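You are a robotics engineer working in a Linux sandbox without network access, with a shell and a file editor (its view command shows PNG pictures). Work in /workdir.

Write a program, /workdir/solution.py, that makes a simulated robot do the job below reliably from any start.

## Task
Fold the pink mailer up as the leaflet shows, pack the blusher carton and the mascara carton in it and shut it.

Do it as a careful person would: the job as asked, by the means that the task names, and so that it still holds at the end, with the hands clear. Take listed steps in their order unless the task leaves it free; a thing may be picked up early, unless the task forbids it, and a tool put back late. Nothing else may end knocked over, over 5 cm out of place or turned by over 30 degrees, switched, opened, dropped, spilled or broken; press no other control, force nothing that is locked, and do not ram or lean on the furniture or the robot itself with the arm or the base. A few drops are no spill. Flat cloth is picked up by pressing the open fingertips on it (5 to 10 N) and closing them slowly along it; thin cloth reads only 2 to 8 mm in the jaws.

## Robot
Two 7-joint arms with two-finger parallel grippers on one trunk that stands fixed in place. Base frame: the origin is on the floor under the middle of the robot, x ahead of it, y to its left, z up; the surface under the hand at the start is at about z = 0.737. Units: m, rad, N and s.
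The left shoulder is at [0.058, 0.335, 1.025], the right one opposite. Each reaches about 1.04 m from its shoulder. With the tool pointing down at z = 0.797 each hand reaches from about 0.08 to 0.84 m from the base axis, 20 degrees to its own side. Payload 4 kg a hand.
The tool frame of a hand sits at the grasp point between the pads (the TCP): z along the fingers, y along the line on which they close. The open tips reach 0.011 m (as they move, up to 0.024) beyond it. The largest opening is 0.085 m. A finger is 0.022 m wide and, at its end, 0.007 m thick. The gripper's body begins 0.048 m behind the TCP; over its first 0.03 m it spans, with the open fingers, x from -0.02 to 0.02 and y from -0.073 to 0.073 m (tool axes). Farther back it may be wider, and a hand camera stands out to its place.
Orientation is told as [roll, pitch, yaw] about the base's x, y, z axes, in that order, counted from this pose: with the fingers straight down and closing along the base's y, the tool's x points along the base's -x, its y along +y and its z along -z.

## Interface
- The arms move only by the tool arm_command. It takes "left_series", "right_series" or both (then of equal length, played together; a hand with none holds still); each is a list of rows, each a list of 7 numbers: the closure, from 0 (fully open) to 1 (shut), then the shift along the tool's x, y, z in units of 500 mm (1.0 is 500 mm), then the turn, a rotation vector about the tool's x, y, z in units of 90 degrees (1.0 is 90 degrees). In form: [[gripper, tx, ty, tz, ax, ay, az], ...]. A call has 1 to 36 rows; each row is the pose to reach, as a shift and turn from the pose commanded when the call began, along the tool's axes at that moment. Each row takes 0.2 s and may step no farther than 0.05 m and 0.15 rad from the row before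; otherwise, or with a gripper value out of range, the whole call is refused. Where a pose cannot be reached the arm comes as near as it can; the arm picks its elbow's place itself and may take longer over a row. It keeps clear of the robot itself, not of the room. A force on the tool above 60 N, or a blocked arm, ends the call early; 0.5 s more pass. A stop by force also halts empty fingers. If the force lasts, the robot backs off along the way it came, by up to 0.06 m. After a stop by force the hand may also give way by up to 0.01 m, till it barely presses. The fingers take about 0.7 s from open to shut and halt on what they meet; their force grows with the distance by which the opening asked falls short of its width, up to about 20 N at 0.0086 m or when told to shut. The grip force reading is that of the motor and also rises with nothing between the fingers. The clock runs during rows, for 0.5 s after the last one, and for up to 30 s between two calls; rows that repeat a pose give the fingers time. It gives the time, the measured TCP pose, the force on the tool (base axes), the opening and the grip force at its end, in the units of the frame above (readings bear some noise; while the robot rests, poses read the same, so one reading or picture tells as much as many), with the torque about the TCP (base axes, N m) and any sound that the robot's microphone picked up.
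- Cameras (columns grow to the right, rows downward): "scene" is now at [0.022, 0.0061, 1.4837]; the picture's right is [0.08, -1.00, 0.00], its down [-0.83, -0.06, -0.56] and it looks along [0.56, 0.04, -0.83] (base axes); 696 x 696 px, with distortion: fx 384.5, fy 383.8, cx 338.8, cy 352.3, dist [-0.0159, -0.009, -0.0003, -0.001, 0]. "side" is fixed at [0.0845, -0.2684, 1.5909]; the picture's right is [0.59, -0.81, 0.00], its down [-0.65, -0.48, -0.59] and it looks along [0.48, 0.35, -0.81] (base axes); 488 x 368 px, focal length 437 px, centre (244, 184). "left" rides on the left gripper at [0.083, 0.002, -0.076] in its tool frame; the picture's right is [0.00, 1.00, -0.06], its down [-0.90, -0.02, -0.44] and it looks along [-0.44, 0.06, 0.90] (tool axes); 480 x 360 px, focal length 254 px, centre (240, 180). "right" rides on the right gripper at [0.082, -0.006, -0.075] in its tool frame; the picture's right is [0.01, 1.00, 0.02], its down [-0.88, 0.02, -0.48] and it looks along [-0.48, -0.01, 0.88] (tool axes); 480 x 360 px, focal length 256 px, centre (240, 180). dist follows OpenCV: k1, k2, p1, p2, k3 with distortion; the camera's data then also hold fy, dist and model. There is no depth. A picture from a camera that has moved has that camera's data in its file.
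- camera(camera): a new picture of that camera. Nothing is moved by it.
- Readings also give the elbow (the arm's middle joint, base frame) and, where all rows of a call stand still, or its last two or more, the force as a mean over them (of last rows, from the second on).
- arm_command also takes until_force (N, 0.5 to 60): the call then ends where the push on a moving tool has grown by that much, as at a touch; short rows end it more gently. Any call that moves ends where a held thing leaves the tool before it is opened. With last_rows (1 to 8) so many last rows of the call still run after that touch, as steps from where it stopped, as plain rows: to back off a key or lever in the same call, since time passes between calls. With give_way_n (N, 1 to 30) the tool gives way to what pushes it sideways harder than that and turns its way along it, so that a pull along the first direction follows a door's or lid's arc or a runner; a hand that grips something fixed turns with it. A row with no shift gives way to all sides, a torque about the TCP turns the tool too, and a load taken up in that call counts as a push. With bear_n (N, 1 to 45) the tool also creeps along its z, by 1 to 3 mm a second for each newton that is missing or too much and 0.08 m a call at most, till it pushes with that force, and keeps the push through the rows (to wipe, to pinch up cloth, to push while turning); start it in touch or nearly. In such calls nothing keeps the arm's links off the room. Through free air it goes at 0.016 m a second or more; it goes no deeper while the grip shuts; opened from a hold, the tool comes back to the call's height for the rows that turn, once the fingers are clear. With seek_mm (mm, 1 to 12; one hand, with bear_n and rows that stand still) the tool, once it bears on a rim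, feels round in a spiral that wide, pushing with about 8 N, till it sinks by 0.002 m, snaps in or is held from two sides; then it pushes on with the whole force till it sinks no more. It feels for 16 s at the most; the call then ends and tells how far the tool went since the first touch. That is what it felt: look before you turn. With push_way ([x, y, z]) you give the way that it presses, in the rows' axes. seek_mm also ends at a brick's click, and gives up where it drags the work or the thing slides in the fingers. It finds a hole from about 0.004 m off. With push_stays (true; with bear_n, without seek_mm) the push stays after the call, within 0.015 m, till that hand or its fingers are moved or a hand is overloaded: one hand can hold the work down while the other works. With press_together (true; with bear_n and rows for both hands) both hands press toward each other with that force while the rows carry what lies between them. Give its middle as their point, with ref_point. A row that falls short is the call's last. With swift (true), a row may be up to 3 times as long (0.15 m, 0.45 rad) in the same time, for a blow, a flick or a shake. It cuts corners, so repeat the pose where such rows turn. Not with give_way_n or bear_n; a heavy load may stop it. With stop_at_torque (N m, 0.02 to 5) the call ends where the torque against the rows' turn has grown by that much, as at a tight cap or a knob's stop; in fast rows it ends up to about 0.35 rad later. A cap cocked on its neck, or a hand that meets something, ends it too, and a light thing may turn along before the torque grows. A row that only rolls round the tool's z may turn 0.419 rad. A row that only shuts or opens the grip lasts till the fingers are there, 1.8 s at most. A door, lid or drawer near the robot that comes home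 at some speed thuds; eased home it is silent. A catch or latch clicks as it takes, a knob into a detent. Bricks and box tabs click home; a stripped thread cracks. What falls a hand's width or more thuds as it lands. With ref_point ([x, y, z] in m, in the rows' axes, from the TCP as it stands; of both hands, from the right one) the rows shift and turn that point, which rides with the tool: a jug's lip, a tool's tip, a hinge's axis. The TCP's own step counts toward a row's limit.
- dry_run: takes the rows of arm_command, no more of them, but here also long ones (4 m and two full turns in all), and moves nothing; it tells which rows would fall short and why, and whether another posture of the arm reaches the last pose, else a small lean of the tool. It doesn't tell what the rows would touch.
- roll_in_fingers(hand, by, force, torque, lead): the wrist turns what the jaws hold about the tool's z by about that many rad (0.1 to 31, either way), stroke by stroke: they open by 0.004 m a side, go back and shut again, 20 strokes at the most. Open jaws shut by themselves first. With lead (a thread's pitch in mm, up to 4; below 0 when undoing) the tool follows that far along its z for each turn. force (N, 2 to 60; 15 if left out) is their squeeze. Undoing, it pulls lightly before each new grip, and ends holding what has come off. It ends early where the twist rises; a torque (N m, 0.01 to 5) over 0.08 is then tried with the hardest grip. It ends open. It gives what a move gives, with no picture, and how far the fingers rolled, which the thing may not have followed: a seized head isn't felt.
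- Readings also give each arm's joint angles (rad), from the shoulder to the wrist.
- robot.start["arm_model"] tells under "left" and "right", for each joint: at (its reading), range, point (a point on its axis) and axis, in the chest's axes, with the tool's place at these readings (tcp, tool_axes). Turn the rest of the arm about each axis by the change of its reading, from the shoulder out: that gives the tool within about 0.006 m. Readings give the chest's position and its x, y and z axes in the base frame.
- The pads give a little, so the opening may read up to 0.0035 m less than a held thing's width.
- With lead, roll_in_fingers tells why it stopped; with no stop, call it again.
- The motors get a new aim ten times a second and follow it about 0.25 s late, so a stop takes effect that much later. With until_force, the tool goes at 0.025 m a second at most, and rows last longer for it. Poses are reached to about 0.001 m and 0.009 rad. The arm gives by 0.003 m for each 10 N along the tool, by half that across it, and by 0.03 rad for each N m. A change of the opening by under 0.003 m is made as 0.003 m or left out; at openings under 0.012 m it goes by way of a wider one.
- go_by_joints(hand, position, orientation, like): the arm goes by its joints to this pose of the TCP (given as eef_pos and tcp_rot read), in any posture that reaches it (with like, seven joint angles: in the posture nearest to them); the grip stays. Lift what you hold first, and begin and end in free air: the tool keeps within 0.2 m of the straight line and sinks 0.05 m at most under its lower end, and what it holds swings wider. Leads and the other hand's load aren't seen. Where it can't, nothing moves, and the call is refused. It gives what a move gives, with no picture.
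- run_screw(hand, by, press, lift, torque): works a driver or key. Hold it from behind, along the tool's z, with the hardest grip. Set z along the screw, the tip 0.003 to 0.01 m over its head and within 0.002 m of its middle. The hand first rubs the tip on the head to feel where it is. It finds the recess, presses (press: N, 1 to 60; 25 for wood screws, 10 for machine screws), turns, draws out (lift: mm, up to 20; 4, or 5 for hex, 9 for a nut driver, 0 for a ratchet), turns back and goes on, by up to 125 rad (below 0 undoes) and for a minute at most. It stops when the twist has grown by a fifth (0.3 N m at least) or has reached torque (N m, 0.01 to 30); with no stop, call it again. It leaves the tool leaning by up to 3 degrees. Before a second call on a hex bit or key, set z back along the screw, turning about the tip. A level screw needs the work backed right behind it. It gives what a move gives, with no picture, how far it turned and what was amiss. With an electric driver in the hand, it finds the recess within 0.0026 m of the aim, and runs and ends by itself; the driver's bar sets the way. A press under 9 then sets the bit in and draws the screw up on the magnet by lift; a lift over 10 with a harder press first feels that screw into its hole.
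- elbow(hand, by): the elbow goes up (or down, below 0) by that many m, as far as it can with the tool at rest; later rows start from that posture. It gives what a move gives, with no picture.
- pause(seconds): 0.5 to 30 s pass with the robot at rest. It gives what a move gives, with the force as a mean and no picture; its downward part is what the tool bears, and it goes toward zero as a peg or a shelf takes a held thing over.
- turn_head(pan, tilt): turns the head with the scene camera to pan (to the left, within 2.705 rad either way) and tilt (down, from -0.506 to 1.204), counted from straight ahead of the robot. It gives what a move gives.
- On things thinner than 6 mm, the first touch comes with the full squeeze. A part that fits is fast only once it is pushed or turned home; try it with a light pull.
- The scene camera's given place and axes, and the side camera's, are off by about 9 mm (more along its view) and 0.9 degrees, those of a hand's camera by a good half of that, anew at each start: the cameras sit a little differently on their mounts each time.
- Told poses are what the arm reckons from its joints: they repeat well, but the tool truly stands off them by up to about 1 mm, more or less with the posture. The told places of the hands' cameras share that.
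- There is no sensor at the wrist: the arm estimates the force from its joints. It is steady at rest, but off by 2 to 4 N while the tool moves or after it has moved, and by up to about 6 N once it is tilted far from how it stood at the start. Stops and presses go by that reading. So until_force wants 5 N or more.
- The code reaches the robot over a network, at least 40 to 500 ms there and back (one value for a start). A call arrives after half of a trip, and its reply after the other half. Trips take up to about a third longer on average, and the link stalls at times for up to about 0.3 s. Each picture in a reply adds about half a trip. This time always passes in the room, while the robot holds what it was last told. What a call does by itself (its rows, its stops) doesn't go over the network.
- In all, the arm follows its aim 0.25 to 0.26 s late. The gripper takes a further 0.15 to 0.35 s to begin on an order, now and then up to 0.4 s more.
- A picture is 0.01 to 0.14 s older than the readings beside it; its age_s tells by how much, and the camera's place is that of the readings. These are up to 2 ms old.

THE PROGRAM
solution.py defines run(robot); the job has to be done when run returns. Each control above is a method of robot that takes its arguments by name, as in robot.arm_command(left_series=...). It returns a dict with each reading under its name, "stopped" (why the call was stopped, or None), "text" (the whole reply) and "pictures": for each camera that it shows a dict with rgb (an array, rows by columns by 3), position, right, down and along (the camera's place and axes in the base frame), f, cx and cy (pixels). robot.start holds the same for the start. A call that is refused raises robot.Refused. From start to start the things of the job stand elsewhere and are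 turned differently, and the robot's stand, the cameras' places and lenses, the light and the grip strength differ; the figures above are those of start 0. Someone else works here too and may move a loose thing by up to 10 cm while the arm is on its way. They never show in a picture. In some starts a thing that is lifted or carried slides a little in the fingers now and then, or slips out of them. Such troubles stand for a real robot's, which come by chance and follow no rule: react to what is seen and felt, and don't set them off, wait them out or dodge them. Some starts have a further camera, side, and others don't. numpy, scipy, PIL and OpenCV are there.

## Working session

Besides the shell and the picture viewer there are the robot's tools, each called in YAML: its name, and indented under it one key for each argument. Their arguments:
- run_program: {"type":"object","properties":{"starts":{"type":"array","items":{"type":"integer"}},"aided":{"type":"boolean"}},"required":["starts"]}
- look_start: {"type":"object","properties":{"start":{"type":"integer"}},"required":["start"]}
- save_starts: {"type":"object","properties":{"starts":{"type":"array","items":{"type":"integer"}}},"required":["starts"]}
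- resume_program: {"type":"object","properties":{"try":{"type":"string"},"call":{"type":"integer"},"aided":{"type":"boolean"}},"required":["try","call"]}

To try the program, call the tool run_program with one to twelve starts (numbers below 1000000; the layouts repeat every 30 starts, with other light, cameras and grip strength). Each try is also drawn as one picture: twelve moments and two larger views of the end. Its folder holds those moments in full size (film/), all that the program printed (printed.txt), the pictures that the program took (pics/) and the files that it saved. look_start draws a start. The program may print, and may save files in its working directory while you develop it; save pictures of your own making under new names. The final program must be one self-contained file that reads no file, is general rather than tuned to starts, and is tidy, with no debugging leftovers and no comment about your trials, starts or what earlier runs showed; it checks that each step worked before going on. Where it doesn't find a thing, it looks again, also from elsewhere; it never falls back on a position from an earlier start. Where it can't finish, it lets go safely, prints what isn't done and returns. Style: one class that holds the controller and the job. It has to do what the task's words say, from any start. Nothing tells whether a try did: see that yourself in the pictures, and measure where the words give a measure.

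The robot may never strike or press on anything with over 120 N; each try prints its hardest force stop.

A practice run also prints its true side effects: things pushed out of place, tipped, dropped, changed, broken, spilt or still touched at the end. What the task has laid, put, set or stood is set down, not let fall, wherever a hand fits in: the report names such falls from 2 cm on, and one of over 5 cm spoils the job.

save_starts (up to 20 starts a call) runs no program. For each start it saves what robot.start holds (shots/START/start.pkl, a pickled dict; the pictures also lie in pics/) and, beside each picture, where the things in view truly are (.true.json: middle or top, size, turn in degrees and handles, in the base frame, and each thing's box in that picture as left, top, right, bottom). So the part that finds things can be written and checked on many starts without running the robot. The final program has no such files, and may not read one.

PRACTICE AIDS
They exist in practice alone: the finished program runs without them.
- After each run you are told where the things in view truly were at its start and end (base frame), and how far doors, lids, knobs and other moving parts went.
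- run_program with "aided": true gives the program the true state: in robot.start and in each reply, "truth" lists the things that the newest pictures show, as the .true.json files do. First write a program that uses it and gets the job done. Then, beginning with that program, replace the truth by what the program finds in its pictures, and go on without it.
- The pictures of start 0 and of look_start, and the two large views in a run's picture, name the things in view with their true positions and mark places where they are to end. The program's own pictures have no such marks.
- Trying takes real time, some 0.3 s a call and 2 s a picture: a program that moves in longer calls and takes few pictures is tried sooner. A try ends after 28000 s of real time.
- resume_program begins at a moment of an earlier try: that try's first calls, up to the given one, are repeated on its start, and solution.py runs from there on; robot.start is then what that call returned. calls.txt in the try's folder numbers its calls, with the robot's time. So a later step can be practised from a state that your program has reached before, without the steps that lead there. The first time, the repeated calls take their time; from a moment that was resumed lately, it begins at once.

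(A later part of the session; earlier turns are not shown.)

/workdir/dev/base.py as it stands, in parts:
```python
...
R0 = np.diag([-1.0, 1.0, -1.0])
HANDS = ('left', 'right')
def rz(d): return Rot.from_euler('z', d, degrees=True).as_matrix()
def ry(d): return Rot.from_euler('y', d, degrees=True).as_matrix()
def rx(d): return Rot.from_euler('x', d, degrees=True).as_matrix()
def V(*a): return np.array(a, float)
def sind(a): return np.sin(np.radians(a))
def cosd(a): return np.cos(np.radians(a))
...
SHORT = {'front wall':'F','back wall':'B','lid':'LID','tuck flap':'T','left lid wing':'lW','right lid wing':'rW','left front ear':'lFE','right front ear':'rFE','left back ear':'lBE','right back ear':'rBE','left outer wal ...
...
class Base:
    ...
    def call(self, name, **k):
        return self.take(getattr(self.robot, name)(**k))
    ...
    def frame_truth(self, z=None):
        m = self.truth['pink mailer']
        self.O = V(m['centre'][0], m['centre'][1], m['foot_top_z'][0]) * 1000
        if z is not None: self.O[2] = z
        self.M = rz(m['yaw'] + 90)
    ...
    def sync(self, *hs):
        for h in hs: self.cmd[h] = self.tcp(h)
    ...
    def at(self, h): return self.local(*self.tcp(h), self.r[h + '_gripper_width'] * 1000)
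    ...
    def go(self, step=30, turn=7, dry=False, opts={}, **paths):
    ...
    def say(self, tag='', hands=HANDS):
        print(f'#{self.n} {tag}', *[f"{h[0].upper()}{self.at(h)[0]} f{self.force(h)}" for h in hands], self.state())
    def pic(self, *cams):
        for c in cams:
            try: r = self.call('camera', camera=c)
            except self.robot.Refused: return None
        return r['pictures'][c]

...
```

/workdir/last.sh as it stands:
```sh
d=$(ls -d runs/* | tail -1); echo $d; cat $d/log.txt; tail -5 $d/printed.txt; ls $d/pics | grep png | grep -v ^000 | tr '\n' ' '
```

```bash
cd /workdir; sh last.sh
```

```text
runs/004_start7
#2  L[18.6 69.1 19.2] f[-1.6 -0.3 -1.2] R[-136.   -44.6    9.9] f[-1.4 -1.1 -0.4]  | box [0. 0. 2.] y0 t0
#3  L[19.3 69.8  8.2] f[-3.5  3.6 13.2] R[-135.4  -44.6   -0. ] f[-1.2 -2.2 -0.6]  | box [0. 0. 2.] y0 t0
#4 -128 R[-128.2  -44.8    0.2] f[-1.3 -1.2 -0.6]  | box [0. 0. 2.] y0 t0
#5 -126 R[-126.3  -45.     0.2] f[-1.2 -0.6  0.2]  | box [0. 0. 2.] y0 t0
#6 -124 R[-125.5  -45.1    0.3] f[-3.6 -1.8  0.4]  | box [0. 0. 2.] y0 t0
#7 -122 R[-123.8  -45.9   -0. ] f[-4.4 -2.2  1.2]  | box [ 1.  -0.1  2. ] y1 t0
#8 5 R[-122.2  -44.5    5.1] f[-0.5 -1.  -0.6] F=1.3 | box [ 1.9 -1.2  2. ] y1 t0
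#9 10 R[-121.2  -44.6   10. ] f[-0.9 -1.3 -0.5] F=1.3 | box [ 1.9 -1.2  2. ] y1 t0
#10 20 R[-118.8  -44.9   20.2] f[-1.2 -2.5 -1.2] F=1.3 | box [ 1.9 -1.2  2. ] y1 t0
#11 30 R[-114.4  -44.8   29.5] f[-1.8 -0.3 -1.8] F=1.3 | box [ 1.9 -1.2  2. ] y1 t0
#12 40 R[-108.5  -44.8   38.1] f[-1.3 -0.6 -1.3] F=1.3 | box [ 1.9 -1.2  2. ] y1 t0
#13 50 R[-103.9  -44.6   39.5] f[-2.4 -0.9 -0.3] F=1.3 | box [ 1.9 -1.2  2. ] y1 t0
#14 60 R[-95.5 -44.9  40.2] f[-2.9 -0.4 -0.8] F=1.3 | box [ 1.9 -1.2  2. ] y1 t0
#15 70 R[-85.5 -44.7  39.8] f[-4.3 -2.6 -0.4] F=1.3 | box [ 1.9 -1.2  2. ] y1 t0
#16 80 R[-75.5 -45.1  39.8] f[-3.  -0.6 -0.6] F=1.3 | box [ 1.9 -1.2  2. ] y1 t0
#17 90 R[-64.5 -44.8  40.3] f[-2.1 -0.9  0.4] F=1.3 | box [ 1.9 -1.2  2. ] y1 t0
#21 rel R[-130.5  -44.9   39.8] f[-0.1  0.2  0.2] F=1.3 | box [ 1.9 -1.2  2. ] y1 t0
#22 wait F=1.3 | box [ 1.9 -1.2  2. ] y1 t0
#23 wait F=1.3 | box [ 1.9 -1.2  2. ] y1 t0
#24 wait F=1.3 | box [ 1.9 -1.2  2. ] y1 t0
022_scene.png 023_right.png 024_side.png 032_scene.png 033_right.png 034_side.png 
```

```bash
cd /workdir; cat > dev/e3.py <<'E'
def main(b):
    b.frame_truth()
    L=rx(-25)@rz(-90)@R0
    R=rx(10)@R0
    v=-25
    b.go(left=((35,v+10,60), L, 0), right=((-135,v,60), R, 0)); b.sync(*HANDS)
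    b.go(left=((35,v-10,20), L, 0), right=((-135,v,10), R, 0)); b.say()
    b.go(step=4,left=((35,v-10,-1), L, 0), right=((-135,v,1), R, 0)); b.say()
    for u in (-128,-126,-124,-123,-122):
        b.go(step=2,right=[((u,v,1), R, 0)]*3); b.say(u,['right'])
    for a in (1,2,3,5,10,20,30,40,50,60,70,80,90):
        r=59.5
        w=1+r*sind(a)
        u=-51.5-r*cosd(a)-11
        if a>40: w=40; u=-51.5-62*cosd(a)-12.5
        b.go(step=3,right=[((u,v,w), R, 0)]*3); b.say(a,['right'])
    b.pic('scene','right','side')
    b.go(step=5,right=[((-130,v,40), R, 0)]*3); b.say('rel',['right'])
    for i in range(3):
        b.call('pause',seconds=5); b.say('wait',[])
    b.pic('scene','right','side')
E
cat dev/base.py dev/e3.py > solution.py
```

```text
(no output)
```

run_program:
  starts: [7]
  aided: true

```text
start 7: the program ran to its end; ended at 56 s after 31 calls; force stops 0; side effects: mailer is still touched; picture: runs/005_start7/film.png
truly, at the start (base frame, m): pink mailer middle [0.413, 0.0, 0.733], turned -85.0 degrees; blusher carton middle [0.576, -0.409, 0.74], turned -77.0 degrees; pink mailer inside top [0.417, 0.0, 0.734], turned -85.0 degrees; mascara carton middle [0.556, 0.193, 0.74], turned 144.0 degrees; pink mailer left back ear middle [0.485, 0.114, 0.733], turned to 0.0 degrees (shut 90.0, open 0.0); pink mailer left lid wing middle [0.568, 0.114, 0.733], turned to 0.0 degrees (shut 90.0, open 0.0); pink mailer left wall top middle [0.399, 0.154, 0.733], turned to -0.0 degrees (shut 90.0, open 0.0); pink mailer right inner wall middle [0.429, -0.188, 0.733], turned to -0.0 degrees (shut 90.0, open 0.0); pink mailer left inner wall middle [0.396, 0.188, 0.733], turned to -0.0 degrees (shut 90.0, open 0.0); pink mailer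 left outer wall middle [0.402, 0.12, 0.733], turned to -0.0 degrees (shut 90.0, open 0.0); pink mailer right wall top middle [0.426, -0.154, 0.733], turned to -0.0 degrees (shut 90.0, open 0.0); pink mailer back wall middle [0.496, 0.007, 0.733], turned to -0.0 degrees (shut 90.0, open 0.0); pink mailer lid middle [0.577, 0.014, 0.733], turned to -0.0 degrees (shut 90.0, open 0.0); pink mailer right outer wall middle [0.423, -0.12, 0.733], turned to -0.0 degrees (shut 90.0, open 0.0); pink mailer right back ear middle [0.504, -0.1, 0.733], turned to 0.0 degrees (shut 90.0, open 0.0); pink mailer tuck flap middle [0.654, 0.021, 0.733], turned to -0.0 degrees (shut 90.0, open 0.0)
truly, at the end (base frame, m): pink mailer middle [0.415, -0.001, 0.733], turned -85.0 degrees; blusher carton middle [0.576, -0.409, 0.74], turned -77.0 degrees; pink mailer inside top [0.419, 0.0, 0.734], turned -85.0 degrees; mascara carton middle [0.556, 0.193, 0.74], turned 144.0 degrees; pink mailer back wall middle [0.498, 0.007, 0.733], turned to -0.0 degrees (shut 90.0, open 0.0); pink mailer front wall middle [0.332, -0.008, 0.733], turned to -0.0 degrees (shut 90.0, open 0.0); pink mailer right back ear middle [0.505, -0.101, 0.733], turned to 0.0 degrees (shut 90.0, open 0.0); pink mailer right outer wall middle [0.425, -0.12, 0.733], turned to 0.2 degrees (shut 90.0, open 0.0); pink mailer right front ear middle [0.343, -0.115, 0.733], turned to 0.0 degrees (shut 90.0, open 0.0); pink mailer lid middle [0.579, 0.013, 0.733], turned to 0.0 degrees (shut 90.0, open 0.0); pink mailer right wall top middle [0.428, -0.155, 0.733], turned to -0.0 degrees (shut 90.0, open 0.0); pink mailer left back ear middle [0.487, 0.114, 0.733], turned to 0.0 degrees (shut 90.0, open 0.0); pink mailer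 left outer wall middle [0.405, 0.119, 0.733], turned to 0.2 degrees (shut 90.0, open 0.0); pink mailer right lid wing middle [0.587, -0.086, 0.733], turned to 0.0 degrees (shut 90.0, open 0.0); pink mailer left front ear middle [0.324, 0.1, 0.733], turned to -0.0 degrees (shut 90.0, open 0.0); pink mailer right inner wall middle [0.431, -0.189, 0.733], turned to -0.0 degrees (shut 90.0, open 0.0)
truly, parts that move: pink mailer left back ear turns from 90 (shut) to 0 (open) degrees: 0 at the start, 0 to 0 on the way, 0 at the end; pink mailer left lid wing turns from 90 (shut) to 0 (open) degrees: 0 at the start, 0 to 0 on the way, 0 at the end; pink mailer left wall top turns from 90 (shut) to 0 (open) degrees: -0 at the start, -0 to -0 on the way, -0 at the end; pink mailer right inner wall turns from 90 (shut) to 0 (open) degrees: -0 at the start, -0 to -0 on the way, -0 at the end; pink mailer left inner wall turns from 90 (shut) to 0 (open) degrees: -0 at the start, -0 to -0 on the way, -0 at the end; pink mailer left outer wall turns from 90 (shut) to 0 (open) degrees: -0 at the start, -0 to 0.2 on the way, 0.2 at the end; pink mailer right wall top turns from 90 (shut) to 0 (open) degrees: -0 at the start, -0 to -0 on the way, -0 at the end; pink mailer back wall turns from 90 (shut) to 0 (open) degrees: -0 at the start, -0 to 0.4 on the way, -0 at the end
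```

```bash
cd /workdir; sh last.sh
```

```text
runs/005_start7
#2  L[ 34.6 -34.8  19.1] f[-1.5  0.5 -0.4] R[-134.3  -24.3    9.5] f[-2.2 -0.3  0.1]  | box [0. 0. 2.] y0 t0
#3  L[ 35.1 -35.7   7.2] f[-3.6  3.5 15.3] R[-134.3  -24.3    1. ] f[-3.7 -1.6  1. ]  | box [0. 0. 2.] y0 t0
#4 -128 R[-127.9  -24.1    1.2] f[-2.6 -2.3  1.2]  | box [0. 0. 2.] y0 t0
#5 -126 R[-125.8  -24.7    0.6] f[-4.3 -1.3  1.8]  | box [0. 0. 2.] y0 t0
#6 -124 R[-125.2  -24.7    0.7] f[-7.  -2.3  2.8]  | box [0. 0. 2.] y0 t0
#7 -123 R[-124.7  -24.9    0.7] f[-7.6 -1.9  2.7]  | box [ 1.  -0.1  2. ] y0 t0
#8 -122 R[-124.7  -24.7    0.7] f[-8.5 -2.3  3.1]  | box [ 1.  -0.1  2. ] y0 t0
#9 1 R[-124.6  -24.7    1.2] f[-8.  -2.2  1.1]  | box [ 1.  -0.1  2. ] y0 t0
#10 2 R[-124.5  -24.6    1.6] f[-8.1 -2.1  1. ] F=0.9 | box [ 1.  -0.1  2. ] y0 t0
#11 3 R[-124.2  -24.5    2.8] f[-8.5 -2.6  0. ] F=1.9 | box [ 2.  -0.2  2. ] y0 t0
#12 5 R[-123.9  -24.5    4.8] f[-7.4 -2.1 -1.3] F=3.7 | box [ 2.  -0.2  2. ] y0 t0
#13 10 R[-123.5  -24.5    9.9] f[-6.3 -3.  -1.6] F=7.3 | box [ 2.  -0.2  2. ] y0 t0
#14 20 R[-117.8  -24.3   21.3] f[-2.2 -1.9 -1. ]  | box [ 2.  -0.2  2. ] y0 t0
#15 30 R[-113.8  -24.2   30.4] f[-2.2 -0.6 -1.5]  | box [ 2.  -0.2  2. ] y0 t0
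#16 40 R[-107.7  -24.9   39.3] f[-3.2 -2.1 -1.6]  | box [ 2.  -0.2  2. ] y0 t0
#17 50 R[-103.5  -24.2   39.3] f[-3.9 -1.6 -0.7]  | box [ 2.  -0.2  2. ] y0 t0
#18 60 R[-95.  -24.6  39.8] f[-1.  -1.4  0.1]  | box [ 2.  -0.2  2. ] y0 t0
#19 70 R[-85.2 -24.2  40.2] f[-3.1 -1.1 -1.4]  | box [ 2.  -0.2  2. ] y0 t0
#20 80 R[-74.5 -24.2  39.9] f[-2.7 -0.6 -1.6]  | box [ 2.  -0.2  2. ] y0 t0
#21 90 R[-63.8 -24.   40.1] f[-2.3 -1.9  0.2]  | box [ 2.  -0.2  2. ] y0 t0
#25 rel R[-129.5  -24.8   40.4] f[-1.9 -0.5  0. ]  | box [ 2.  -0.2  2. ] y0 t0
#26 wait  | box [ 2.  -0.2  2. ] y0 t0
#27 wait  | box [ 1.9 -1.2  2. ] y0 t0
#28 wait  | box [ 1.9 -1.2  2. ] y0 t0
027_scene.png 028_right.png 029_side.png 037_scene.png 038_right.png 039_side.png 
```

```bash
cd /workdir; cat > dev/e3.py <<'E'
def main(b):
    b.frame_truth()
    L=rx(-25)@rz(-90)@R0
    R=ry(-1)@R0
    v=-25
    b.go(left=((35,v+10,60), L, 0), right=((-135,v,60), R, 0)); b.sync(*HANDS)
    b.go(left=((35,v-10,20), L, 0), right=((-135,v,10), R, 0)); b.say()
    b.go(step=4,left=((35,v-10,-6), L, 0), right=((-135,v,0), R, 0)); b.say()
    for pre,da in ((4,6),(7,6),(7,12)):
        b.go(step=4,right=[((-135,v,0), R, 0),((-125+pre,v,0), R, 0)]); b.say(pre)
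        r=62.5-pre
        path=[((-51.5-r*cosd(a)-11,v,r*sind(a)),R,0) for a in range(da,61,da)]
        b.go(right=path); b.say('up')
        if b.truth['pink mailer front wall']['now']>20: break
        b.go(right=[((-140,v,70), R, 0),((-135,v,10), R, 0)])
    b.call('pause',seconds=2); b.say('wait')
    b.go(step=5,right=[((-135,v,60), R, 0)]*3); b.say('rel',['right'])
    for i in range(2):
        b.call('pause',seconds=5); b.say('wait',[])
    b.pic('scene','right','side')
E
cat dev/base.py dev/e3.py > solution.py
```

```text
(no output)
```

run_program:
  starts: [7]
  aided: true

```text
start 7: the program ran to its end; ended at 42 s after 19 calls; force stops 0; side effects: mailer is still touched; picture: runs/006_start7/film.png
truly, at the start (base frame, m): pink mailer middle [0.413, 0.0, 0.733], turned -85.0 degrees; blusher carton middle [0.576, -0.409, 0.74], turned -77.0 degrees; pink mailer inside top [0.417, 0.0, 0.734], turned -85.0 degrees; mascara carton middle [0.556, 0.193, 0.74], turned 144.0 degrees; pink mailer left back ear middle [0.485, 0.114, 0.733], turned to 0.0 degrees (shut 90.0, open 0.0); pink mailer left lid wing middle [0.568, 0.114, 0.733], turned to 0.0 degrees (shut 90.0, open 0.0); pink mailer left wall top middle [0.399, 0.154, 0.733], turned to -0.0 degrees (shut 90.0, open 0.0); pink mailer right inner wall middle [0.429, -0.188, 0.733], turned to -0.0 degrees (shut 90.0, open 0.0); pink mailer left inner wall middle [0.396, 0.188, 0.733], turned to -0.0 degrees (shut 90.0, open 0.0); pink mailer left outer wall middle [0.402, 0.12, 0.733], turned to -0.0 degrees (shut 90.0, open 0.0); pink mailer right wall top middle [0.426, -0.154, 0.733], turned to -0.0 degrees (shut 90.0, open 0.0); pink mailer back wall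 middle [0.496, 0.007, 0.733], turned to -0.0 degrees (shut 90.0, open 0.0); pink mailer lid middle [0.577, 0.014, 0.733], turned to -0.0 degrees (shut 90.0, open 0.0); pink mailer right outer wall middle [0.423, -0.12, 0.733], turned to -0.0 degrees (shut 90.0, open 0.0); pink mailer right back ear middle [0.504, -0.1, 0.733], turned to 0.0 degrees (shut 90.0, open 0.0); pink mailer tuck flap middle [0.654, 0.021, 0.733], turned to -0.0 degrees (shut 90.0, open 0.0)
truly, at the end (base frame, m): pink mailer middle [0.417, -0.002, 0.733], turned -85.0 degrees; blusher carton middle [0.576, -0.409, 0.74], turned -77.0 degrees; pink mailer inside top [0.421, -0.002, 0.734], turned -85.0 degrees; mascara carton middle [0.556, 0.193, 0.74], turned 144.0 degrees; pink mailer back wall middle [0.499, 0.005, 0.733], turned to 0.0 degrees (shut 90.0, open 0.0); pink mailer right back ear middle [0.508, -0.102, 0.733], turned to 0.0 degrees (shut 90.0, open 0.0); pink mailer front wall middle [0.334, -0.01, 0.733], turned to 0.0 degrees (shut 90.0, open 0.0); pink mailer right outer wall middle [0.427, -0.122, 0.733], turned to 0.0 degrees (shut 90.0, open 0.0); pink mailer right front ear middle [0.345, -0.117, 0.733], turned to 0.0 degrees (shut 90.0, open 0.0); pink mailer lid middle [0.58, 0.013, 0.733], turned to 0.0 degrees (shut 90.0, open 0.0); pink mailer right wall top middle [0.431, -0.156, 0.733], turned to -0.0 degrees (shut 90.0, open 0.0); pink mailer left back ear middle [0.488, 0.112, 0.733], turned to 0.0 degrees (shut 90.0, open 0.0); pink mailer left outer wall middle [0.406, 0.117, 0.733], turned to 0.0 degrees (shut 90.0, open 0.0); pink mailer right lid wing middle [0.589, -0.087, 0.733], turned to 0.0 degrees (shut 90.0, open 0.0); pink mailer left front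 ear middle [0.326, 0.098, 0.733], turned to 0.0 degrees (shut 90.0, open 0.0); pink mailer right inner wall middle [0.434, -0.19, 0.733], turned to -0.0 degrees (shut 90.0, open 0.0)
truly, parts that move: pink mailer left back ear turns from 90 (shut) to 0 (open) degrees: 0 at the start, 0 to 0 on the way, 0 at the end; pink mailer left lid wing turns from 90 (shut) to 0 (open) degrees: 0 at the start, 0 to 0 on the way, 0 at the end; pink mailer left wall top turns from 90 (shut) to 0 (open) degrees: -0 at the start, -0 to -0 on the way, -0 at the end; pink mailer right inner wall turns from 90 (shut) to 0 (open) degrees: -0 at the start, -0 to -0 on the way, -0 at the end; pink mailer left inner wall turns from 90 (shut) to 0 (open) degrees: -0 at the start, -0 to -0 on the way, -0 at the end; pink mailer left outer wall turns from 90 (shut) to 0 (open) degrees: -0 at the start, -0 to -0 on the way, 0 at the end; pink mailer right wall top turns from 90 (shut) to 0 (open) degrees: -0 at the start, -0 to -0 on the way, -0 at the end; pink mailer back wall turns from 90 (shut) to 0 (open) degrees: -0 at the start, -0 to -0 on the way, 0 at the end
```

```bash
cd /workdir; sh last.sh
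```

```text
runs/006_start7
#2  L[ 35.6 -34.7  19.6] f[-1.5 -0.6 -1.1] R[-136.   -25.6    9.9] f[-2.2 -0.2 -0.5]  | box [0. 0. 2.] y0 t0
#3  L[ 35.6 -35.    7.1] f[-4.4  7.9 26.1] R[-135.3  -25.1    0.6] f[-2.6 -1.6  0.8]  | box [0. 0. 2.] y0 t0
#4 4 L[ 36.4 -35.4   7.1] f[-3.5  6.8 25.4] R[-124.9  -25.8    0.2] f[-6.3 -1.4  2. ]  | box [ 0.9 -1.1  2. ] y0 t0
#5 up L[ 37.1 -36.1   7.2] f[-2.5  5.9 25. ] R[-92.1 -25.7  50.7] f[-1.7  0.4  0. ]  | box [ 1.9 -1.2  2. ] y0 t0
#7 7 L[ 37.5 -36.3   7.2] f[-1.4  5.1 24.2] R[-123.5  -25.4    0.6] f[-10.3  -1.7   0.6]  | box [ 1.8 -2.2  2. ] y0 t0
#8 up L[ 38.6 -36.5   6.9] f[ 0.1  4.4 24. ] R[-91.  -24.7  48.5] f[-2.2  0.1 -0.9]  | box [ 3.8 -2.3  2. ] y0 t0
#10 7 L[ 38.6 -36.6   6.9] f[ 0.3  4.2 23.7] R[-122.1  -26.1    0.6] f[-10.   -1.1   1.5]  | box [ 3.8 -2.3  2. ] y0 t0
#11 up L[ 38.6 -36.6   6.9] f[ 0.3  4.1 23.7] R[-91.  -25.5  48.8] f[-2.  -0.2 -1.3]  | box [ 3.8 -2.3  2. ] y0 t0
#13 wait L[ 38.6 -36.6   6.9] f[ 0.2  4.2 23.8] R[-136.1  -25.4   10.5] f[-1.5 -1.9 -0.3]  | box [ 3.8 -2.3  2. ] y0 t0
#14 rel R[-135.5  -24.9   60.1] f[-1.6  0.  -2.5]  | box [ 3.8 -2.3  2. ] y0 t0
#15 wait  | box [ 3.8 -2.3  2. ] y0 t0
#16 wait  | box [ 3.8 -2.3  2. ] y0 t0
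024_scene.png 025_right.png 026_side.png 
```

```bash
cd /workdir; cat >> dev/base.py <<'E'
def put(P, R, gap, feat=(0,0,0)):
    return (V(*P) - R @ V(*feat), R, gap)
def low(pose):
    p,R,g=pose
    return min((p+R@V(x,y,0))[2] for x in (-11,11) for y in (-g/2-7.3,g/2+7.3))
def onto(pose,z=0.0):
    return (pose[0]+V(0,0,z-low(pose)),pose[1],pose[2])
def ang(b,k):
    return b.truth['pink mailer '+{v:k for k,v in SHORT.items()}[k]]['now']
E
cat > dev/e3.py <<'E'
def main(b):
    b.frame_truth()
    L=rx(-35)@rz(-90)@R0
    Rb=rz(90)@R0; g=70; c=(-11,g/2,0)
    v=-25
    R1=ry(-4)@rz(-5)@Rb
    b.go(left=((40,10,60), L, 0), right=put((-125,v,60), R1, g,c)); b.sync(*HANDS)
    b.go(left=((40,10,20), L, 0), right=put((-122,v,10), R1, g,c)); b.say()
    b.go(step=4,left=((40,10,-3), L, 0), right=onto(put((-120,v,0), R1, g,c),-0.3)); b.say()
    b.go(step=4,right=onto(put((-109,v,0), R1, g,c),-0.3)); b.say('pre')
    b.pic('right')
    b.go(turn=8.3,right=[onto(put((-108.5,v,0), ry(-4)@rz(-5)@rx(a)@Rb, g,c),0) for a in (8,16,24)]); b.say('roll')
    b.go(turn=8.3,right=[onto(put((-108+a/4,v,0), ry(-4-a)@rx(24)@Rb, g,c),0.5) for a in (6,14,22,30)]); b.say('lean')
    b.call('pause',seconds=2); b.say('wait')
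    b.pic('scene','right','side')
E
cat dev/base.py dev/e3.py > solution.py
```

```text
(no output)
```

run_program:
  starts: [7]
  aided: true

```text
start 7: the program ran to its end; ended at 14 s after 11 calls; force stops 0; side effects: mailer is still touched; mailer front is still touched; picture: runs/007_start7/film.png
truly, at the start (base frame, m): pink mailer middle [0.413, 0.0, 0.733], turned -85.0 degrees; blusher carton middle [0.576, -0.409, 0.74], turned -77.0 degrees; pink mailer inside top [0.417, 0.0, 0.734], turned -85.0 degrees; mascara carton middle [0.556, 0.193, 0.74], turned 144.0 degrees; pink mailer left back ear middle [0.485, 0.114, 0.733], turned to 0.0 degrees (shut 90.0, open 0.0); pink mailer left lid wing middle [0.568, 0.114, 0.733], turned to 0.0 degrees (shut 90.0, open 0.0); pink mailer left wall top middle [0.399, 0.154, 0.733], turned to -0.0 degrees (shut 90.0, open 0.0); pink mailer right inner wall middle [0.429, -0.188, 0.733], turned to -0.0 degrees (shut 90.0, open 0.0); pink mailer left inner wall middle [0.396, 0.188, 0.733], turned to -0.0 degrees (shut 90.0, open 0.0); pink mailer left outer wall middle [0.402, 0.12, 0.733], turned to -0.0 degrees (shut 90.0, open 0.0); pink mailer right wall top middle [0.426, -0.154, 0.733], turned to -0.0 degrees (shut 90.0, open 0.0); pink mailer back wall middle [0.496, 0.007, 0.733], turned to -0.0 degrees (shut 90.0, open 0.0); pink mailer lid middle [0.577, 0.014, 0.733], turned to -0.0 degrees (shut 90.0, open 0.0); pink mailer right outer wall middle [0.423, -0.12, 0.733], turned to -0.0 degrees (shut 90.0, open 0.0); pink mailer right back ear middle [0.504, -0.1, 0.733], turned to 0.0 degrees (shut 90.0, open 0.0); pink mailer tuck flap middle [0.654, 0.021,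 0.733], turned to -0.0 degrees (shut 90.0, open 0.0)
truly, at the end (base frame, m): pink mailer middle [0.418, -0.001, 0.733], turned -83.0 degrees; blusher carton middle [0.576, -0.409, 0.74], turned -77.0 degrees; pink mailer inside top [0.422, -0.001, 0.734], turned -83.0 degrees; mascara carton middle [0.556, 0.193, 0.74], turned 144.0 degrees; pink mailer front wall middle [0.336, -0.011, 0.736], turned to 6.7 degrees (shut 90.0, open 0.0); pink mailer back wall middle [0.5, 0.008, 0.733], turned to 0.0 degrees (shut 90.0, open 0.0); pink mailer right front ear middle [0.349, -0.118, 0.736], turned to 0.0 degrees (shut 90.0, open 0.0); pink mailer left back ear middle [0.486, 0.115, 0.733], turned to 0.0 degrees (shut 90.0, open 0.0); pink mailer left outer wall middle [0.404, 0.118, 0.733], turned to 0.0 degrees (shut 90.0, open 0.0); pink mailer right outer wall middle [0.431, -0.12, 0.733], turned to 0.0 degrees (shut 90.0, open 0.0); pink mailer lid middle [0.581, 0.018, 0.733], turned to 0.0 degrees (shut 90.0, open 0.0); pink mailer left wall top middle [0.4, 0.153, 0.733], turned to -0.0 degrees (shut 90.0, open 0.0); pink mailer right back ear middle [0.511, -0.099, 0.733], turned to 0.0 degrees (shut 90.0, open 0.0); pink mailer right wall top middle [0.436, -0.155, 0.733], turned to 0.0 degrees (shut 90.0, open 0.0); pink mailer left lid wing middle [0.569, 0.117, 0.733], turned to 0.0 degrees (shut 90.0, open 0.0); pink mailer left front ear middle [0.324, 0.096, 0.736], turned to 0.0 degrees (shut 90.0, open 0.0)
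truly, parts that move: pink mailer left back ear turns from 90 (shut) to 0 (open) degrees: 0 at the start, 0 to 0 on the way, 0 at the end; pink mailer left lid wing turns from 90 (shut) to 0 (open) degrees: 0 at the start, 0 to 0 on the way, 0 at the end; pink mailer left wall top turns from 90 (shut) to 0 (open) degrees: -0 at the start, -0 to -0 on the way, -0 at the end; pink mailer right inner wall turns from 90 (shut) to 0 (open) degrees: -0 at the start, -0 to -0 on the way, -0 at the end; pink mailer left inner wall turns from 90 (shut) to 0 (open) degrees: -0 at the start, -0 to -0 on the way, -0 at the end; pink mailer left outer wall turns from 90 (shut) to 0 (open) degrees: -0 at the start, -0 to -0 on the way, 0 at the end; pink mailer right wall top turns from 90 (shut) to 0 (open) degrees: -0 at the start, -0 to -0 on the way, 0 at the end; pink mailer back wall turns from 90 (shut) to 0 (open) degrees: -0 at the start, -0 to -0 on the way, 0 at the end
```

```bash
cd /workdir; sh last.sh
```

```text
runs/007_start7
#2  L[40.   9.2 19.3] f[-1.  -0.5  0.9] R[-87.9 -38.6  11.9] f[-1.2 -0.4 -0.5]  | box [0. 0. 2.] y0 t0
#3  L[40.4  9.6  8.9] f[-4.8  5.5 24.2] R[-86.3 -39.1   3.2] f[-3.8  0.2  1. ]  | box [0. 0. 2.] y0 t0
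#4 pre L[41.3  9.6  8.7] f[-3.   4.4 23.6] R[-79.1 -39.    3. ] f[-8.5 -1.9  1.3]  | box [ 1.  -0.1  2. ] y0 t0
#6 roll L[42.1  9.4  8.8] f[-1.2  3.9 23.4] R[-77.2 -38.5   7.4] f[-7.1 -0.6  1.6] F=6.1 | box [ 1.9 -1.2  2. ] y1 t0
   ! 7 ['right hand out of reach, approached as far as the arm can: row 3 (row 3: joint 4 at its end (1 is at the shoulder); short by 0.002 m and 0.07 rad)']
#7 lean L[43.6  9.4  8.9] f[ 0.6  3.2 23.5] R[-75.4 -37.2  19.3] f[-10.1  -4.   -0.4] F=6.7 | box [ 4.9 -1.4  2. ] y2 t0
#8 wait L[43.7  9.4  8.9] f[ 0.8  3.1 23.5] R[-75.3 -37.   19.3] f[-9.9 -3.8 -0.7] F=6.7 | box [ 4.9 -1.4  2. ] y2 t0
006_right.png 011_scene.png 012_right.png 013_side.png 
```

```bash
cd /workdir; cat > dev/e4.py <<'E'
def main(b):
    b.frame_truth()
    Rb=rz(90)@R0; g=70; c=(11,g/2,0)
    p,R,_=b.at('right'); v=(p+R@V(*c))[1]
    R=ry(-20)@rx(24)@Rb
    def P(a,e=12): return put((-51.5-63*cosd(a)+e*0.36,v,max(62*sind(a)-e,0.5)),R,g,c)
    b.go(step=5,right=[P(10,9),P(15),P(20)]); b.say(20,['right'])
    for top in (30,45,60):
        b.go(step=5,right=[P(a) for a in range(15,top+1,5)]+[P(top)]*2); b.say(top,['right'])
        b.go(step=5,right=[P(a) for a in range(top,14,-5)]+[P(10,9),P(7,6),P(7,6),P(7,6)]); b.say('back',['right'])
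    R=rx(24)@Rb
    def Q(a): return put((-51.5-45*cosd(a)-2,v,45*sind(a)),R,85,(11,42.5,0))
    b.go(step=5,right=[P(a) for a in range(15,46,5)])
    for top in (90,110):
        b.go(step=5,right=[Q(a) for a in range(50,top+1,5)]+[Q(top)]*2); b.say(top,['right'])
        b.go(step=5,right=[put((-110,v,20),R,85,(11,42.5,0))]*3); b.say('back',['right'])
        b.call('pause',seconds=10); b.say('wait',[])
    b.go(step=5,right=[Q(a) for a in range(50,top+1,5)]+[Q(top)]*2); b.say(top,['right'])
    b.call('pause',seconds=20); b.say('hold',['right'])
    b.go(step=5,right=[put((-110,v,20),R,85,(11,42.5,0))]*3); b.say('back',['right'])
    b.pic('scene','right','side')
E
cat dev/base.py dev/e4.py > solution.py
```

```text
(no output)
```

resume_program:
  try: "007_start7"
  call: 7
  aided: true

```text
start 7: the program ran to its end; ended at 108 s after 20 calls; force stops 0; side effects: mailer is still touched; picture: runs/008_start7/film.png
truly, at the start (base frame, m): pink mailer middle [0.413, 0.0, 0.733], turned -85.0 degrees; blusher carton middle [0.576, -0.409, 0.74], turned -77.0 degrees; pink mailer inside top [0.417, 0.0, 0.734], turned -85.0 degrees; mascara carton middle [0.556, 0.193, 0.74], turned 144.0 degrees; pink mailer left back ear middle [0.485, 0.114, 0.733], turned to 0.0 degrees (shut 90.0, open 0.0); pink mailer left lid wing middle [0.568, 0.114, 0.733], turned to 0.0 degrees (shut 90.0, open 0.0); pink mailer left wall top middle [0.399, 0.154, 0.733], turned to -0.0 degrees (shut 90.0, open 0.0); pink mailer right inner wall middle [0.429, -0.188, 0.733], turned to -0.0 degrees (shut 90.0, open 0.0); pink mailer left inner wall middle [0.396, 0.188, 0.733], turned to -0.0 degrees (shut 90.0, open 0.0); pink mailer left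 outer wall middle [0.402, 0.12, 0.733], turned to -0.0 degrees (shut 90.0, open 0.0); pink mailer right wall top middle [0.426, -0.154, 0.733], turned to -0.0 degrees (shut 90.0, open 0.0); pink mailer back wall middle [0.496, 0.007, 0.733], turned to -0.0 degrees (shut 90.0, open 0.0); pink mailer lid middle [0.577, 0.014, 0.733], turned to -0.0 degrees (shut 90.0, open 0.0); pink mailer right outer wall middle [0.423, -0.12, 0.733], turned to -0.0 degrees (shut 90.0, open 0.0); pink mailer right back ear middle [0.504, -0.1, 0.733], turned to 0.0 degrees (shut 90.0, open 0.0); pink mailer tuck flap middle [0.654, 0.021, 0.733], turned to -0.0 degrees (shut 90.0, open 0.0)
truly, at the end (base frame, m): pink mailer middle [0.432, 0.0, 0.733], turned -79.0 degrees; blusher carton middle [0.576, -0.409, 0.74], turned -77.0 degrees; pink mailer inside top [0.436, 0.001, 0.734], turned -79.0 degrees; mascara carton middle [0.56, 0.2, 0.74], turned 152.0 degrees; pink mailer front wall middle [0.353, -0.015, 0.744], turned to 21.8 degrees (shut 90.0, open 0.0); pink mailer back wall middle [0.513, 0.016, 0.733], turned to 0.0 degrees (shut 90.0, open 0.0); pink mailer right front ear middle [0.375, -0.121, 0.744], turned to 0.0 degrees (shut 90.0, open 0.0); pink mailer left back ear middle [0.491, 0.121, 0.733], turned to 0.1 degrees (shut 90.0, open 0.0); pink mailer left outer wall middle [0.408, 0.118, 0.733], turned to 0.2 degrees (shut 90.0, open 0.0); pink mailer left front ear middle [0.333, 0.09, 0.744], turned to 0.0 degrees (shut 90.0, open 0.0); pink mailer left wall top middle [0.402, 0.152, 0.733], turned to 0.0 degrees (shut 90.0, open 0.0); pink mailer lid middle [0.593, 0.032, 0.733], turned to -0.0 degrees (shut 90.0, open 0.0); pink mailer right back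 ear middle [0.533, -0.089, 0.733], turned to 0.3 degrees (shut 90.0, open 0.0); pink mailer right outer wall middle [0.455, -0.118, 0.733], turned to 0.1 degrees (shut 90.0, open 0.0); pink mailer left lid wing middle [0.573, 0.13, 0.733], turned to 0.0 degrees (shut 90.0, open 0.0); pink mailer left inner wall middle [0.395, 0.185, 0.733], turned to 0.0 degrees (shut 90.0, open 0.0)
truly, parts that move: pink mailer left back ear turns from 90 (shut) to 0 (open) degrees: 0 at the start, 0 to 0.1 on the way, 0.1 at the end; pink mailer left lid wing turns from 90 (shut) to 0 (open) degrees: 0 at the start, 0 to 0 on the way, 0 at the end; pink mailer left wall top turns from 90 (shut) to 0 (open) degrees: -0 at the start, -0 to -0 on the way, 0 at the end; pink mailer right inner wall turns from 90 (shut) to 0 (open) degrees: -0 at the start, -0 to -0 on the way, -0 at the end; pink mailer left inner wall turns from 90 (shut) to 0 (open) degrees: -0 at the start, -0 to -0 on the way, 0 at the end; pink mailer left outer wall turns from 90 (shut) to 0 (open) degrees: -0 at the start, -0 to 0.2 on the way, 0.2 at the end; pink mailer right wall top turns from 90 (shut) to 0 (open) degrees: -0 at the start, -0 to -0 on the way, -0 at the end; pink mailer back wall turns from 90 (shut) to 0 (open) degrees: -0 at the start, -0 to 0.4 on the way, 0 at the end
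```

```bash
cd /workdir; sh last.sh
```

```text
runs/008_start7
#1 20 R[-76.8 -32.1  24.6] f[-12.3  -3.4  -3.1] F=12.2 | box [ 2.  -0.2  2. ] y0 t0
#2 30 R[-72.9 -32.1  34.5] f[-13.2  -5.   -2.3] F=22.3 | box [ 3.  -0.4  2. ] y0 t0
#3 back R[-77.1 -30.8  18.7] f[-6.5 -3.5  1.9] F=7.8 | box [ 3.  -0.4  2. ] y0 t0
#4 45 R[-62.2 -30.9  49.6] f[-15.1  -4.5   1.6] F=39.5 | box [ 4.  -0.5  2. ] y1 t0
#5 back R[-74.5 -29.5  19.1] f[-2.8 -2.  -0.4] F=17.1 | box [ 4.  -0.5  2. ] y1 t0
#6 60 R[-43.  -30.   59.4] f[-7.5 -0.1 -3.6] F=60.5 | box [ 4.  -0.5  2. ] y1 t0
#7 back R[-74.8 -30.4  18.7] f[-3.4  0.   1.5] F=29.1 | box [ 4.  -0.5  2. ] y1 t0
   ! 9 ['right hand out of reach, approached as far as the arm can: row 4 (row 4: joint 7 at its end (1 is at the shoulder); short by 0.004 m and 0.0 rad)']
#9 90 R[-39.9 -31.   43. ] f[-10.   -3.3   3.1] F=57.2 | box [ 4.  -0.5  2. ] y1 t0
#10 back R[-94.7 -30.1  15.8] f[-0.5 -2.7  0.1] F=29.4 | box [ 4.  -0.5  2. ] y1 t0
#11 wait F=29.4 | box [ 4.  -0.5  2. ] y1 t0
#12 110 R[-37.2 -33.6  42.6] f[-23.1  -8.6  14.4] F=40.0 | box [16.2  1.   2. ] y5 t0
#13 back R[-94.4 -30.1  15.5] f[-3.6 -0.8  1.7] F=27.2 | box [14.1  0.3  2. ] y4 t0
#14 wait F=27.2 | box [14.1  0.3  2. ] y4 t0
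#15 110 R[-23.1 -30.6  38.8] f[-4.2 -1.4 -2.4] F=27.0 | box [14.1  0.3  2. ] y4 t0
#16 hold R[-23.  -30.6  38.9] f[-4.3 -1.7 -2.5] F=27.0 | box [14.  -0.7  2. ] y4 t0
#17 back R[-93.7 -30.1  15.6] f[-3.6 -2.  -0.4] F=21.8 | box [14.  -0.7  2. ] y4 t0
036_scene.png 037_right.png 038_side.png 
```

```bash
cd /workdir; cat runs/008_start7/calls.txt | head -20 | tr '\n' ';'; cat > dev/e4.py <<'E'
def main(b):
    b.frame_truth()
    p,R,g=b.at('right'); v=-25
    R2=rx(10)@R0
    b.go(right=[(p+V(-10,0,0),R,g),(p+V(-10,0,80),R,g),((-130,v,90),R2,0)]); b.sync('right')
    c=(-11,0,0)
    def P(a): return put((-51.5-62*cosd(a),v,62*sind(a)-12),R2,0,c)
    def Q(a): return put((-51.5-50*cosd(a)-1.5*sind(a),v,2.8+50*sind(a)-1.5*cosd(a)),R2,0,c)
    b.go(step=8,right=[put((-115,v,20),R2,0,c)]+[P(a) for a in range(30,61,5)]); b.say(60,['right'])
    for top in (60,75,90,105,120,135,150,165,175):
        path=[P(a) if a<90 else Q(a) for a in range(30,top+1,5)]
        b.go(step=8,right=path+path[-1:]*2); b.say(top,['right'])
        b.go(step=8,right=path[::-1]); b.say('back',['right'])
        if top in (90,150):
            b.go(step=8,right=path+path[-1:]*2); b.say(top,['right'])
            b.go(step=8,right=path[::-1]); b.say('back again',['right'])
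            b.go(step=8,right=path+path[-1:]*2); b.call('pause',seconds=20); b.say('held',['right'])
            b.go(step=8,right=path[::-1]); b.say('back',['right'])
            b.call('pause',seconds=20); b.say('wait',[])
    b.pic('scene','side')
E
cat dev/base.py dev/e4.py > solution.py
```

```text
1 3.9 s arm_command;2 5.0 s arm_command;3 6.9 s arm_command;4 8.1 s arm_command;5 8.2 s camera;6 9.5 s arm_command;7 10.8 s arm_command;8 12.3 s arm_command;9 14.9 s arm_command;10 17.7 s arm_command;11 21.4 s arm_command;12 25.4 s arm_command;13 30.2 s arm_command;14 35.5 s arm_command;15 39.3 s arm_command;16 40.8 s arm_command;17 44.5 s arm_command;18 55.1 s pause;19 63.0 s arm_command;20 67.2 s arm_command;
```

resume_program:
  try: "008_start7"
  call: 14
  aided: true

```text
start 7: the program ran to its end; ended at 248 s after 34 calls; force stops 0; side effects: mailer is still touched; picture: runs/009_start7/film.png
truly, at the start (base frame, m): pink mailer middle [0.413, 0.0, 0.733], turned -85.0 degrees; blusher carton middle [0.576, -0.409, 0.74], turned -77.0 degrees; pink mailer inside top [0.417, 0.0, 0.734], turned -85.0 degrees; mascara carton middle [0.556, 0.193, 0.74], turned 144.0 degrees; pink mailer left back ear middle [0.485, 0.114, 0.733], turned to 0.0 degrees (shut 90.0, open 0.0); pink mailer left lid wing middle [0.568, 0.114, 0.733], turned to 0.0 degrees (shut 90.0, open 0.0); pink mailer left wall top middle [0.399, 0.154, 0.733], turned to -0.0 degrees (shut 90.0, open 0.0); pink mailer right inner wall middle [0.429, -0.188, 0.733], turned to -0.0 degrees (shut 90.0, open 0.0); pink mailer left inner wall middle [0.396, 0.188, 0.733], turned to -0.0 degrees (shut 90.0, open 0.0); pink mailer left outer wall middle [0.402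, 0.12, 0.733], turned to -0.0 degrees (shut 90.0, open 0.0); pink mailer right wall top middle [0.426, -0.154, 0.733], turned to -0.0 degrees (shut 90.0, open 0.0); pink mailer back wall middle [0.496, 0.007, 0.733], turned to -0.0 degrees (shut 90.0, open 0.0); pink mailer lid middle [0.577, 0.014, 0.733], turned to -0.0 degrees (shut 90.0, open 0.0); pink mailer right outer wall middle [0.423, -0.12, 0.733], turned to -0.0 degrees (shut 90.0, open 0.0); pink mailer right back ear middle [0.504, -0.1, 0.733], turned to 0.0 degrees (shut 90.0, open 0.0); pink mailer tuck flap middle [0.654, 0.021, 0.733], turned to -0.0 degrees (shut 90.0, open 0.0)
truly, at the end (base frame, m): pink mailer middle [0.42, -0.003, 0.733], turned -82.0 degrees; blusher carton middle [0.576, -0.409, 0.74], turned -77.0 degrees; pink mailer inside top [0.424, -0.002, 0.734], turned -82.0 degrees; mascara carton middle [0.557, 0.193, 0.74], turned 145.0 degrees; pink mailer back wall middle [0.503, 0.009, 0.733], turned to 0.0 degrees (shut 90.0, open 0.0); pink mailer front wall middle [0.372, -0.01, 0.764], turned to 93.8 degrees (shut 90.0, open 0.0); pink mailer right front ear middle [0.372, -0.113, 0.764], turned to -39.7 degrees (shut 90.0, open 0.0); pink mailer left back ear middle [0.486, 0.115, 0.733], turned to 0.0 degrees (shut 90.0, open 0.0); pink mailer left outer wall middle [0.403, 0.116, 0.733], turned to 0.0 degrees (shut 90.0, open 0.0); pink mailer left front ear middle [0.343, 0.089, 0.764], turned to -39.7 degrees (shut 90.0, open 0.0); pink mailer lid middle [0.583, 0.02, 0.733], turned to -0.0 degrees (shut 90.0, open 0.0); pink mailer left wall top middle [0.399, 0.15, 0.733], turned to -0.0 degrees (shut 90.0, open 0.0); pink mailer right back ear middle [0.516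, -0.098, 0.733], turned to 0.1 degrees (shut 90.0, open 0.0); pink mailer left lid wing middle [0.569, 0.119, 0.733], turned to 0.0 degrees (shut 90.0, open 0.0); pink mailer right outer wall middle [0.437, -0.122, 0.733], turned to 0.0 degrees (shut 90.0, open 0.0); pink mailer left inner wall middle [0.394, 0.184, 0.733], turned to -0.0 degrees (shut 90.0, open 0.0)
truly, parts that move: pink mailer left back ear turns from 90 (shut) to 0 (open) degrees: 0 at the start, 0 to 0.1 on the way, 0 at the end; pink mailer left lid wing turns from 90 (shut) to 0 (open) degrees: 0 at the start, 0 to 0 on the way, 0 at the end; pink mailer left wall top turns from 90 (shut) to 0 (open) degrees: -0 at the start, -0 to -0 on the way, -0 at the end; pink mailer right inner wall turns from 90 (shut) to 0 (open) degrees: -0 at the start, -0 to -0 on the way, -0 at the end; pink mailer left inner wall turns from 90 (shut) to 0 (open) degrees: -0 at the start, -0 to -0 on the way, -0 at the end; pink mailer left outer wall turns from 90 (shut) to 0 (open) degrees: -0 at the start, -0 to 0.2 on the way, 0 at the end; pink mailer right wall top turns from 90 (shut) to 0 (open) degrees: -0 at the start, -0 to -0 on the way, -0 at the end; pink mailer back wall turns from 90 (shut) to 0 (open) degrees: -0 at the start, -0 to 0.5 on the way, 0 at the end
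```

```bash
cd /workdir; sh last.sh
```

```text
runs/009_start7
#2 60 R[-97.  -25.3  42.6] f[-9.9 -2.6  1.8] F=58.7 | box [0. 0. 2.] y0 t0
#3 60 R[-94.7 -25.2  41.7] f[-6.6 -1.7 -3. ] F=61.2 | box [0. 0. 2.] y0 t0
#4 back R[-116.9  -24.9   20. ] f[-4.2 -2.6 -0.5] F=32.7 | box [0. 0. 2.] y0 t0
#5 75 R[-79.4 -25.2  48.2] f[-5.8  0.2 -2.7] F=76.4 | box [0. 0. 2.] y0 t0
#6 back R[-116.6  -24.8   19.3] f[-1.1 -1.7 -0.1] F=37.5 | box [0. 0. 2.] y0 t0
#7 90 R[-65.2 -25.3  52.3] f[-3.5  1.8 -2.8] F=89.3 B=0.5 | box [-0.1 -1.   2. ] y0 t1
#8 back R[-116.9  -25.    19. ] f[-3.1 -1.  -0.3] F=44.9 | box [-0.1 -1.   2. ] y0 t0
#9 90 R[-65.4 -25.1  52.5] f[-6.4 -1.2 -3. ] F=89.6 | box [-1.1 -0.9  2. ] y0 t0
#10 back again R[-117.6  -24.2   18.9] f[-1.3 -2.3 -0.1] F=47.7 | box [-1.1 -0.9  2. ] y0 t0
#12 held R[-65.3 -25.5  52.3] f[-6.1 -3.6 -2.1] F=90.2 | box [-1.1 -0.9  2. ] y0 t0
#13 back R[-117.1  -25.1   18.8] f[-1.2 -2.7  1.3] F=52.1 | box [-1.1 -0.9  2. ] y0 t0
#14 wait F=52.1 | box [-1.1 -0.9  2. ] y0 t0
#15 105 R[-52.  -25.3  51.7] f[-6.5 -1.2  1.2] F=105.2 | box [-1.1 -0.9  2. ] y0 t0
#16 back R[-116.5  -24.6   19.2] f[-0.5 -0.6 -0.1] F=56.4 | box [-1.1 -0.9  2. ] y0 t0
#17 120 R[-39.8 -24.9  47.1] f[-5.1 -3.5  2.1] F=119.9 | box [-1.1 -0.9  2. ] y0 t0
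#18 back R[-117.8  -25.1   18.8] f[-1.8 -2.2  0.4] F=63.3 | box [-1.1 -0.9  2. ] y0 t0
#19 135 R[-29.4 -25.2  39.7] f[-5.7 -2.8  0.6] F=134.2 | box [-1.1 -0.9  2. ] y0 t0
#20 back R[-116.6  -24.7   19. ] f[-1.7 -0.6  0.1] F=71.5 | box [-1.1 -0.9  2. ] y0 t0
#21 150 R[-22.5 -25.2  32.6] f[-9.7 -0.9  9.4] F=144.7 lFE=-21.1 rFE=-21.1 | box [-1.1 -0.9  2. ] y0 t0
#22 back R[-117.   -25.1   18.8] f[-4.  -2.2  0.3] F=79.1 lFE=-7.5 rFE=-7.5 | box [-1.3 -1.8  2. ] y0 t0
#23 150 R[-22.7 -24.7  32.3] f[-8.9 -1.5  6.9] F=145.0 lFE=-22.8 rFE=-22.8 | box [-1.3 -1.8  2. ] y0 t0
#24 back again R[-117.3  -25.    19.1] f[-1.3 -1.  -1.4] F=82.2 lFE=-8.4 rFE=-8.4 | box [-1.3 -1.8  2. ] y0 t0
#26 held R[-21.8 -25.1  31.6] f[-6.2 -0.8  6.4] F=146.1 lFE=-27.0 rFE=-27.0 | box [-1.3 -1.8  2. ] y0 t0
#27 back R[-116.7  -24.5   18.8] f[-3.3 -1.3  0.8] F=87.2 lFE=-12.9 rFE=-12.9 | box [-1.3 -1.8  2. ] y0 t0
#28 wait F=87.2 lFE=-12.9 rFE=-12.9 | box [-1.3 -1.8  2. ] y0 t0
#29 165 R[-16.5 -25.3  21.3] f[-7.1 -3.7  9.3] F=158.9 lFE=-69.8 rFE=-69.8 | box [-1.3 -1.8  2. ] y0 t0
#30 back R[-116.6  -24.3   19. ] f[-0.9  0.   1.2] F=90.6 lFE=-33.5 rFE=-33.5 | box [-1.3 -1.8  2. ] y0 t0
#31 175 R[-15.5 -24.9  18.7] f[-13.8  -7.1  24.4] F=161.7 lFE=-78.9 rFE=-78.9 | box [-1.3 -1.8  2. ] y0 t0
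#32 back R[-117.1  -24.7   19.1] f[-0.  -1.   0.7] F=93.8 lFE=-39.7 rFE=-39.7 | box [-2.3 -1.7  2. ] y0 t0
071_scene.png 072_side.png 
```

```bash
cd /workdir; cat > dev/e4.py <<'E'
def main(b):
    b.frame_truth()
    p,R,g=b.at('right'); v=-25
    R2=rx(10)@R0
    b.go(right=[(p+V(-10,0,0),R,g),(p+V(-10,0,80),R,g),((-130,v,90),R2,0)]); b.sync('right')
    c=(-11,0,0)
    def P(a): return put((-51.5-62*cosd(a),v,62*sind(a)-12),R2,0,c)
    def Q(a): return put((-51.5-50*cosd(a)-1.5*sind(a),v,2.8+50*sind(a)-1.5*cosd(a)),R2,0,c)
    b.go(step=8,right=[put((-115,v,20),R2,0,c)]+[P(a) for a in range(30,51,5)])
    path=[P(a) if a<90 else Q(a) for a in range(55,136,10)]
    for hold in (0,0,0,0,0,0,30,30,60,0,0):
        b.go(step=12,right=path)
        for i in range(hold//30): b.call('pause',seconds=30)
        b.say(hold,['right'])
        b.go(step=12,right=path[::-1]); b.say('back',[])
E
cat dev/base.py dev/e4.py > solution.py
```

```text
(no output)
```

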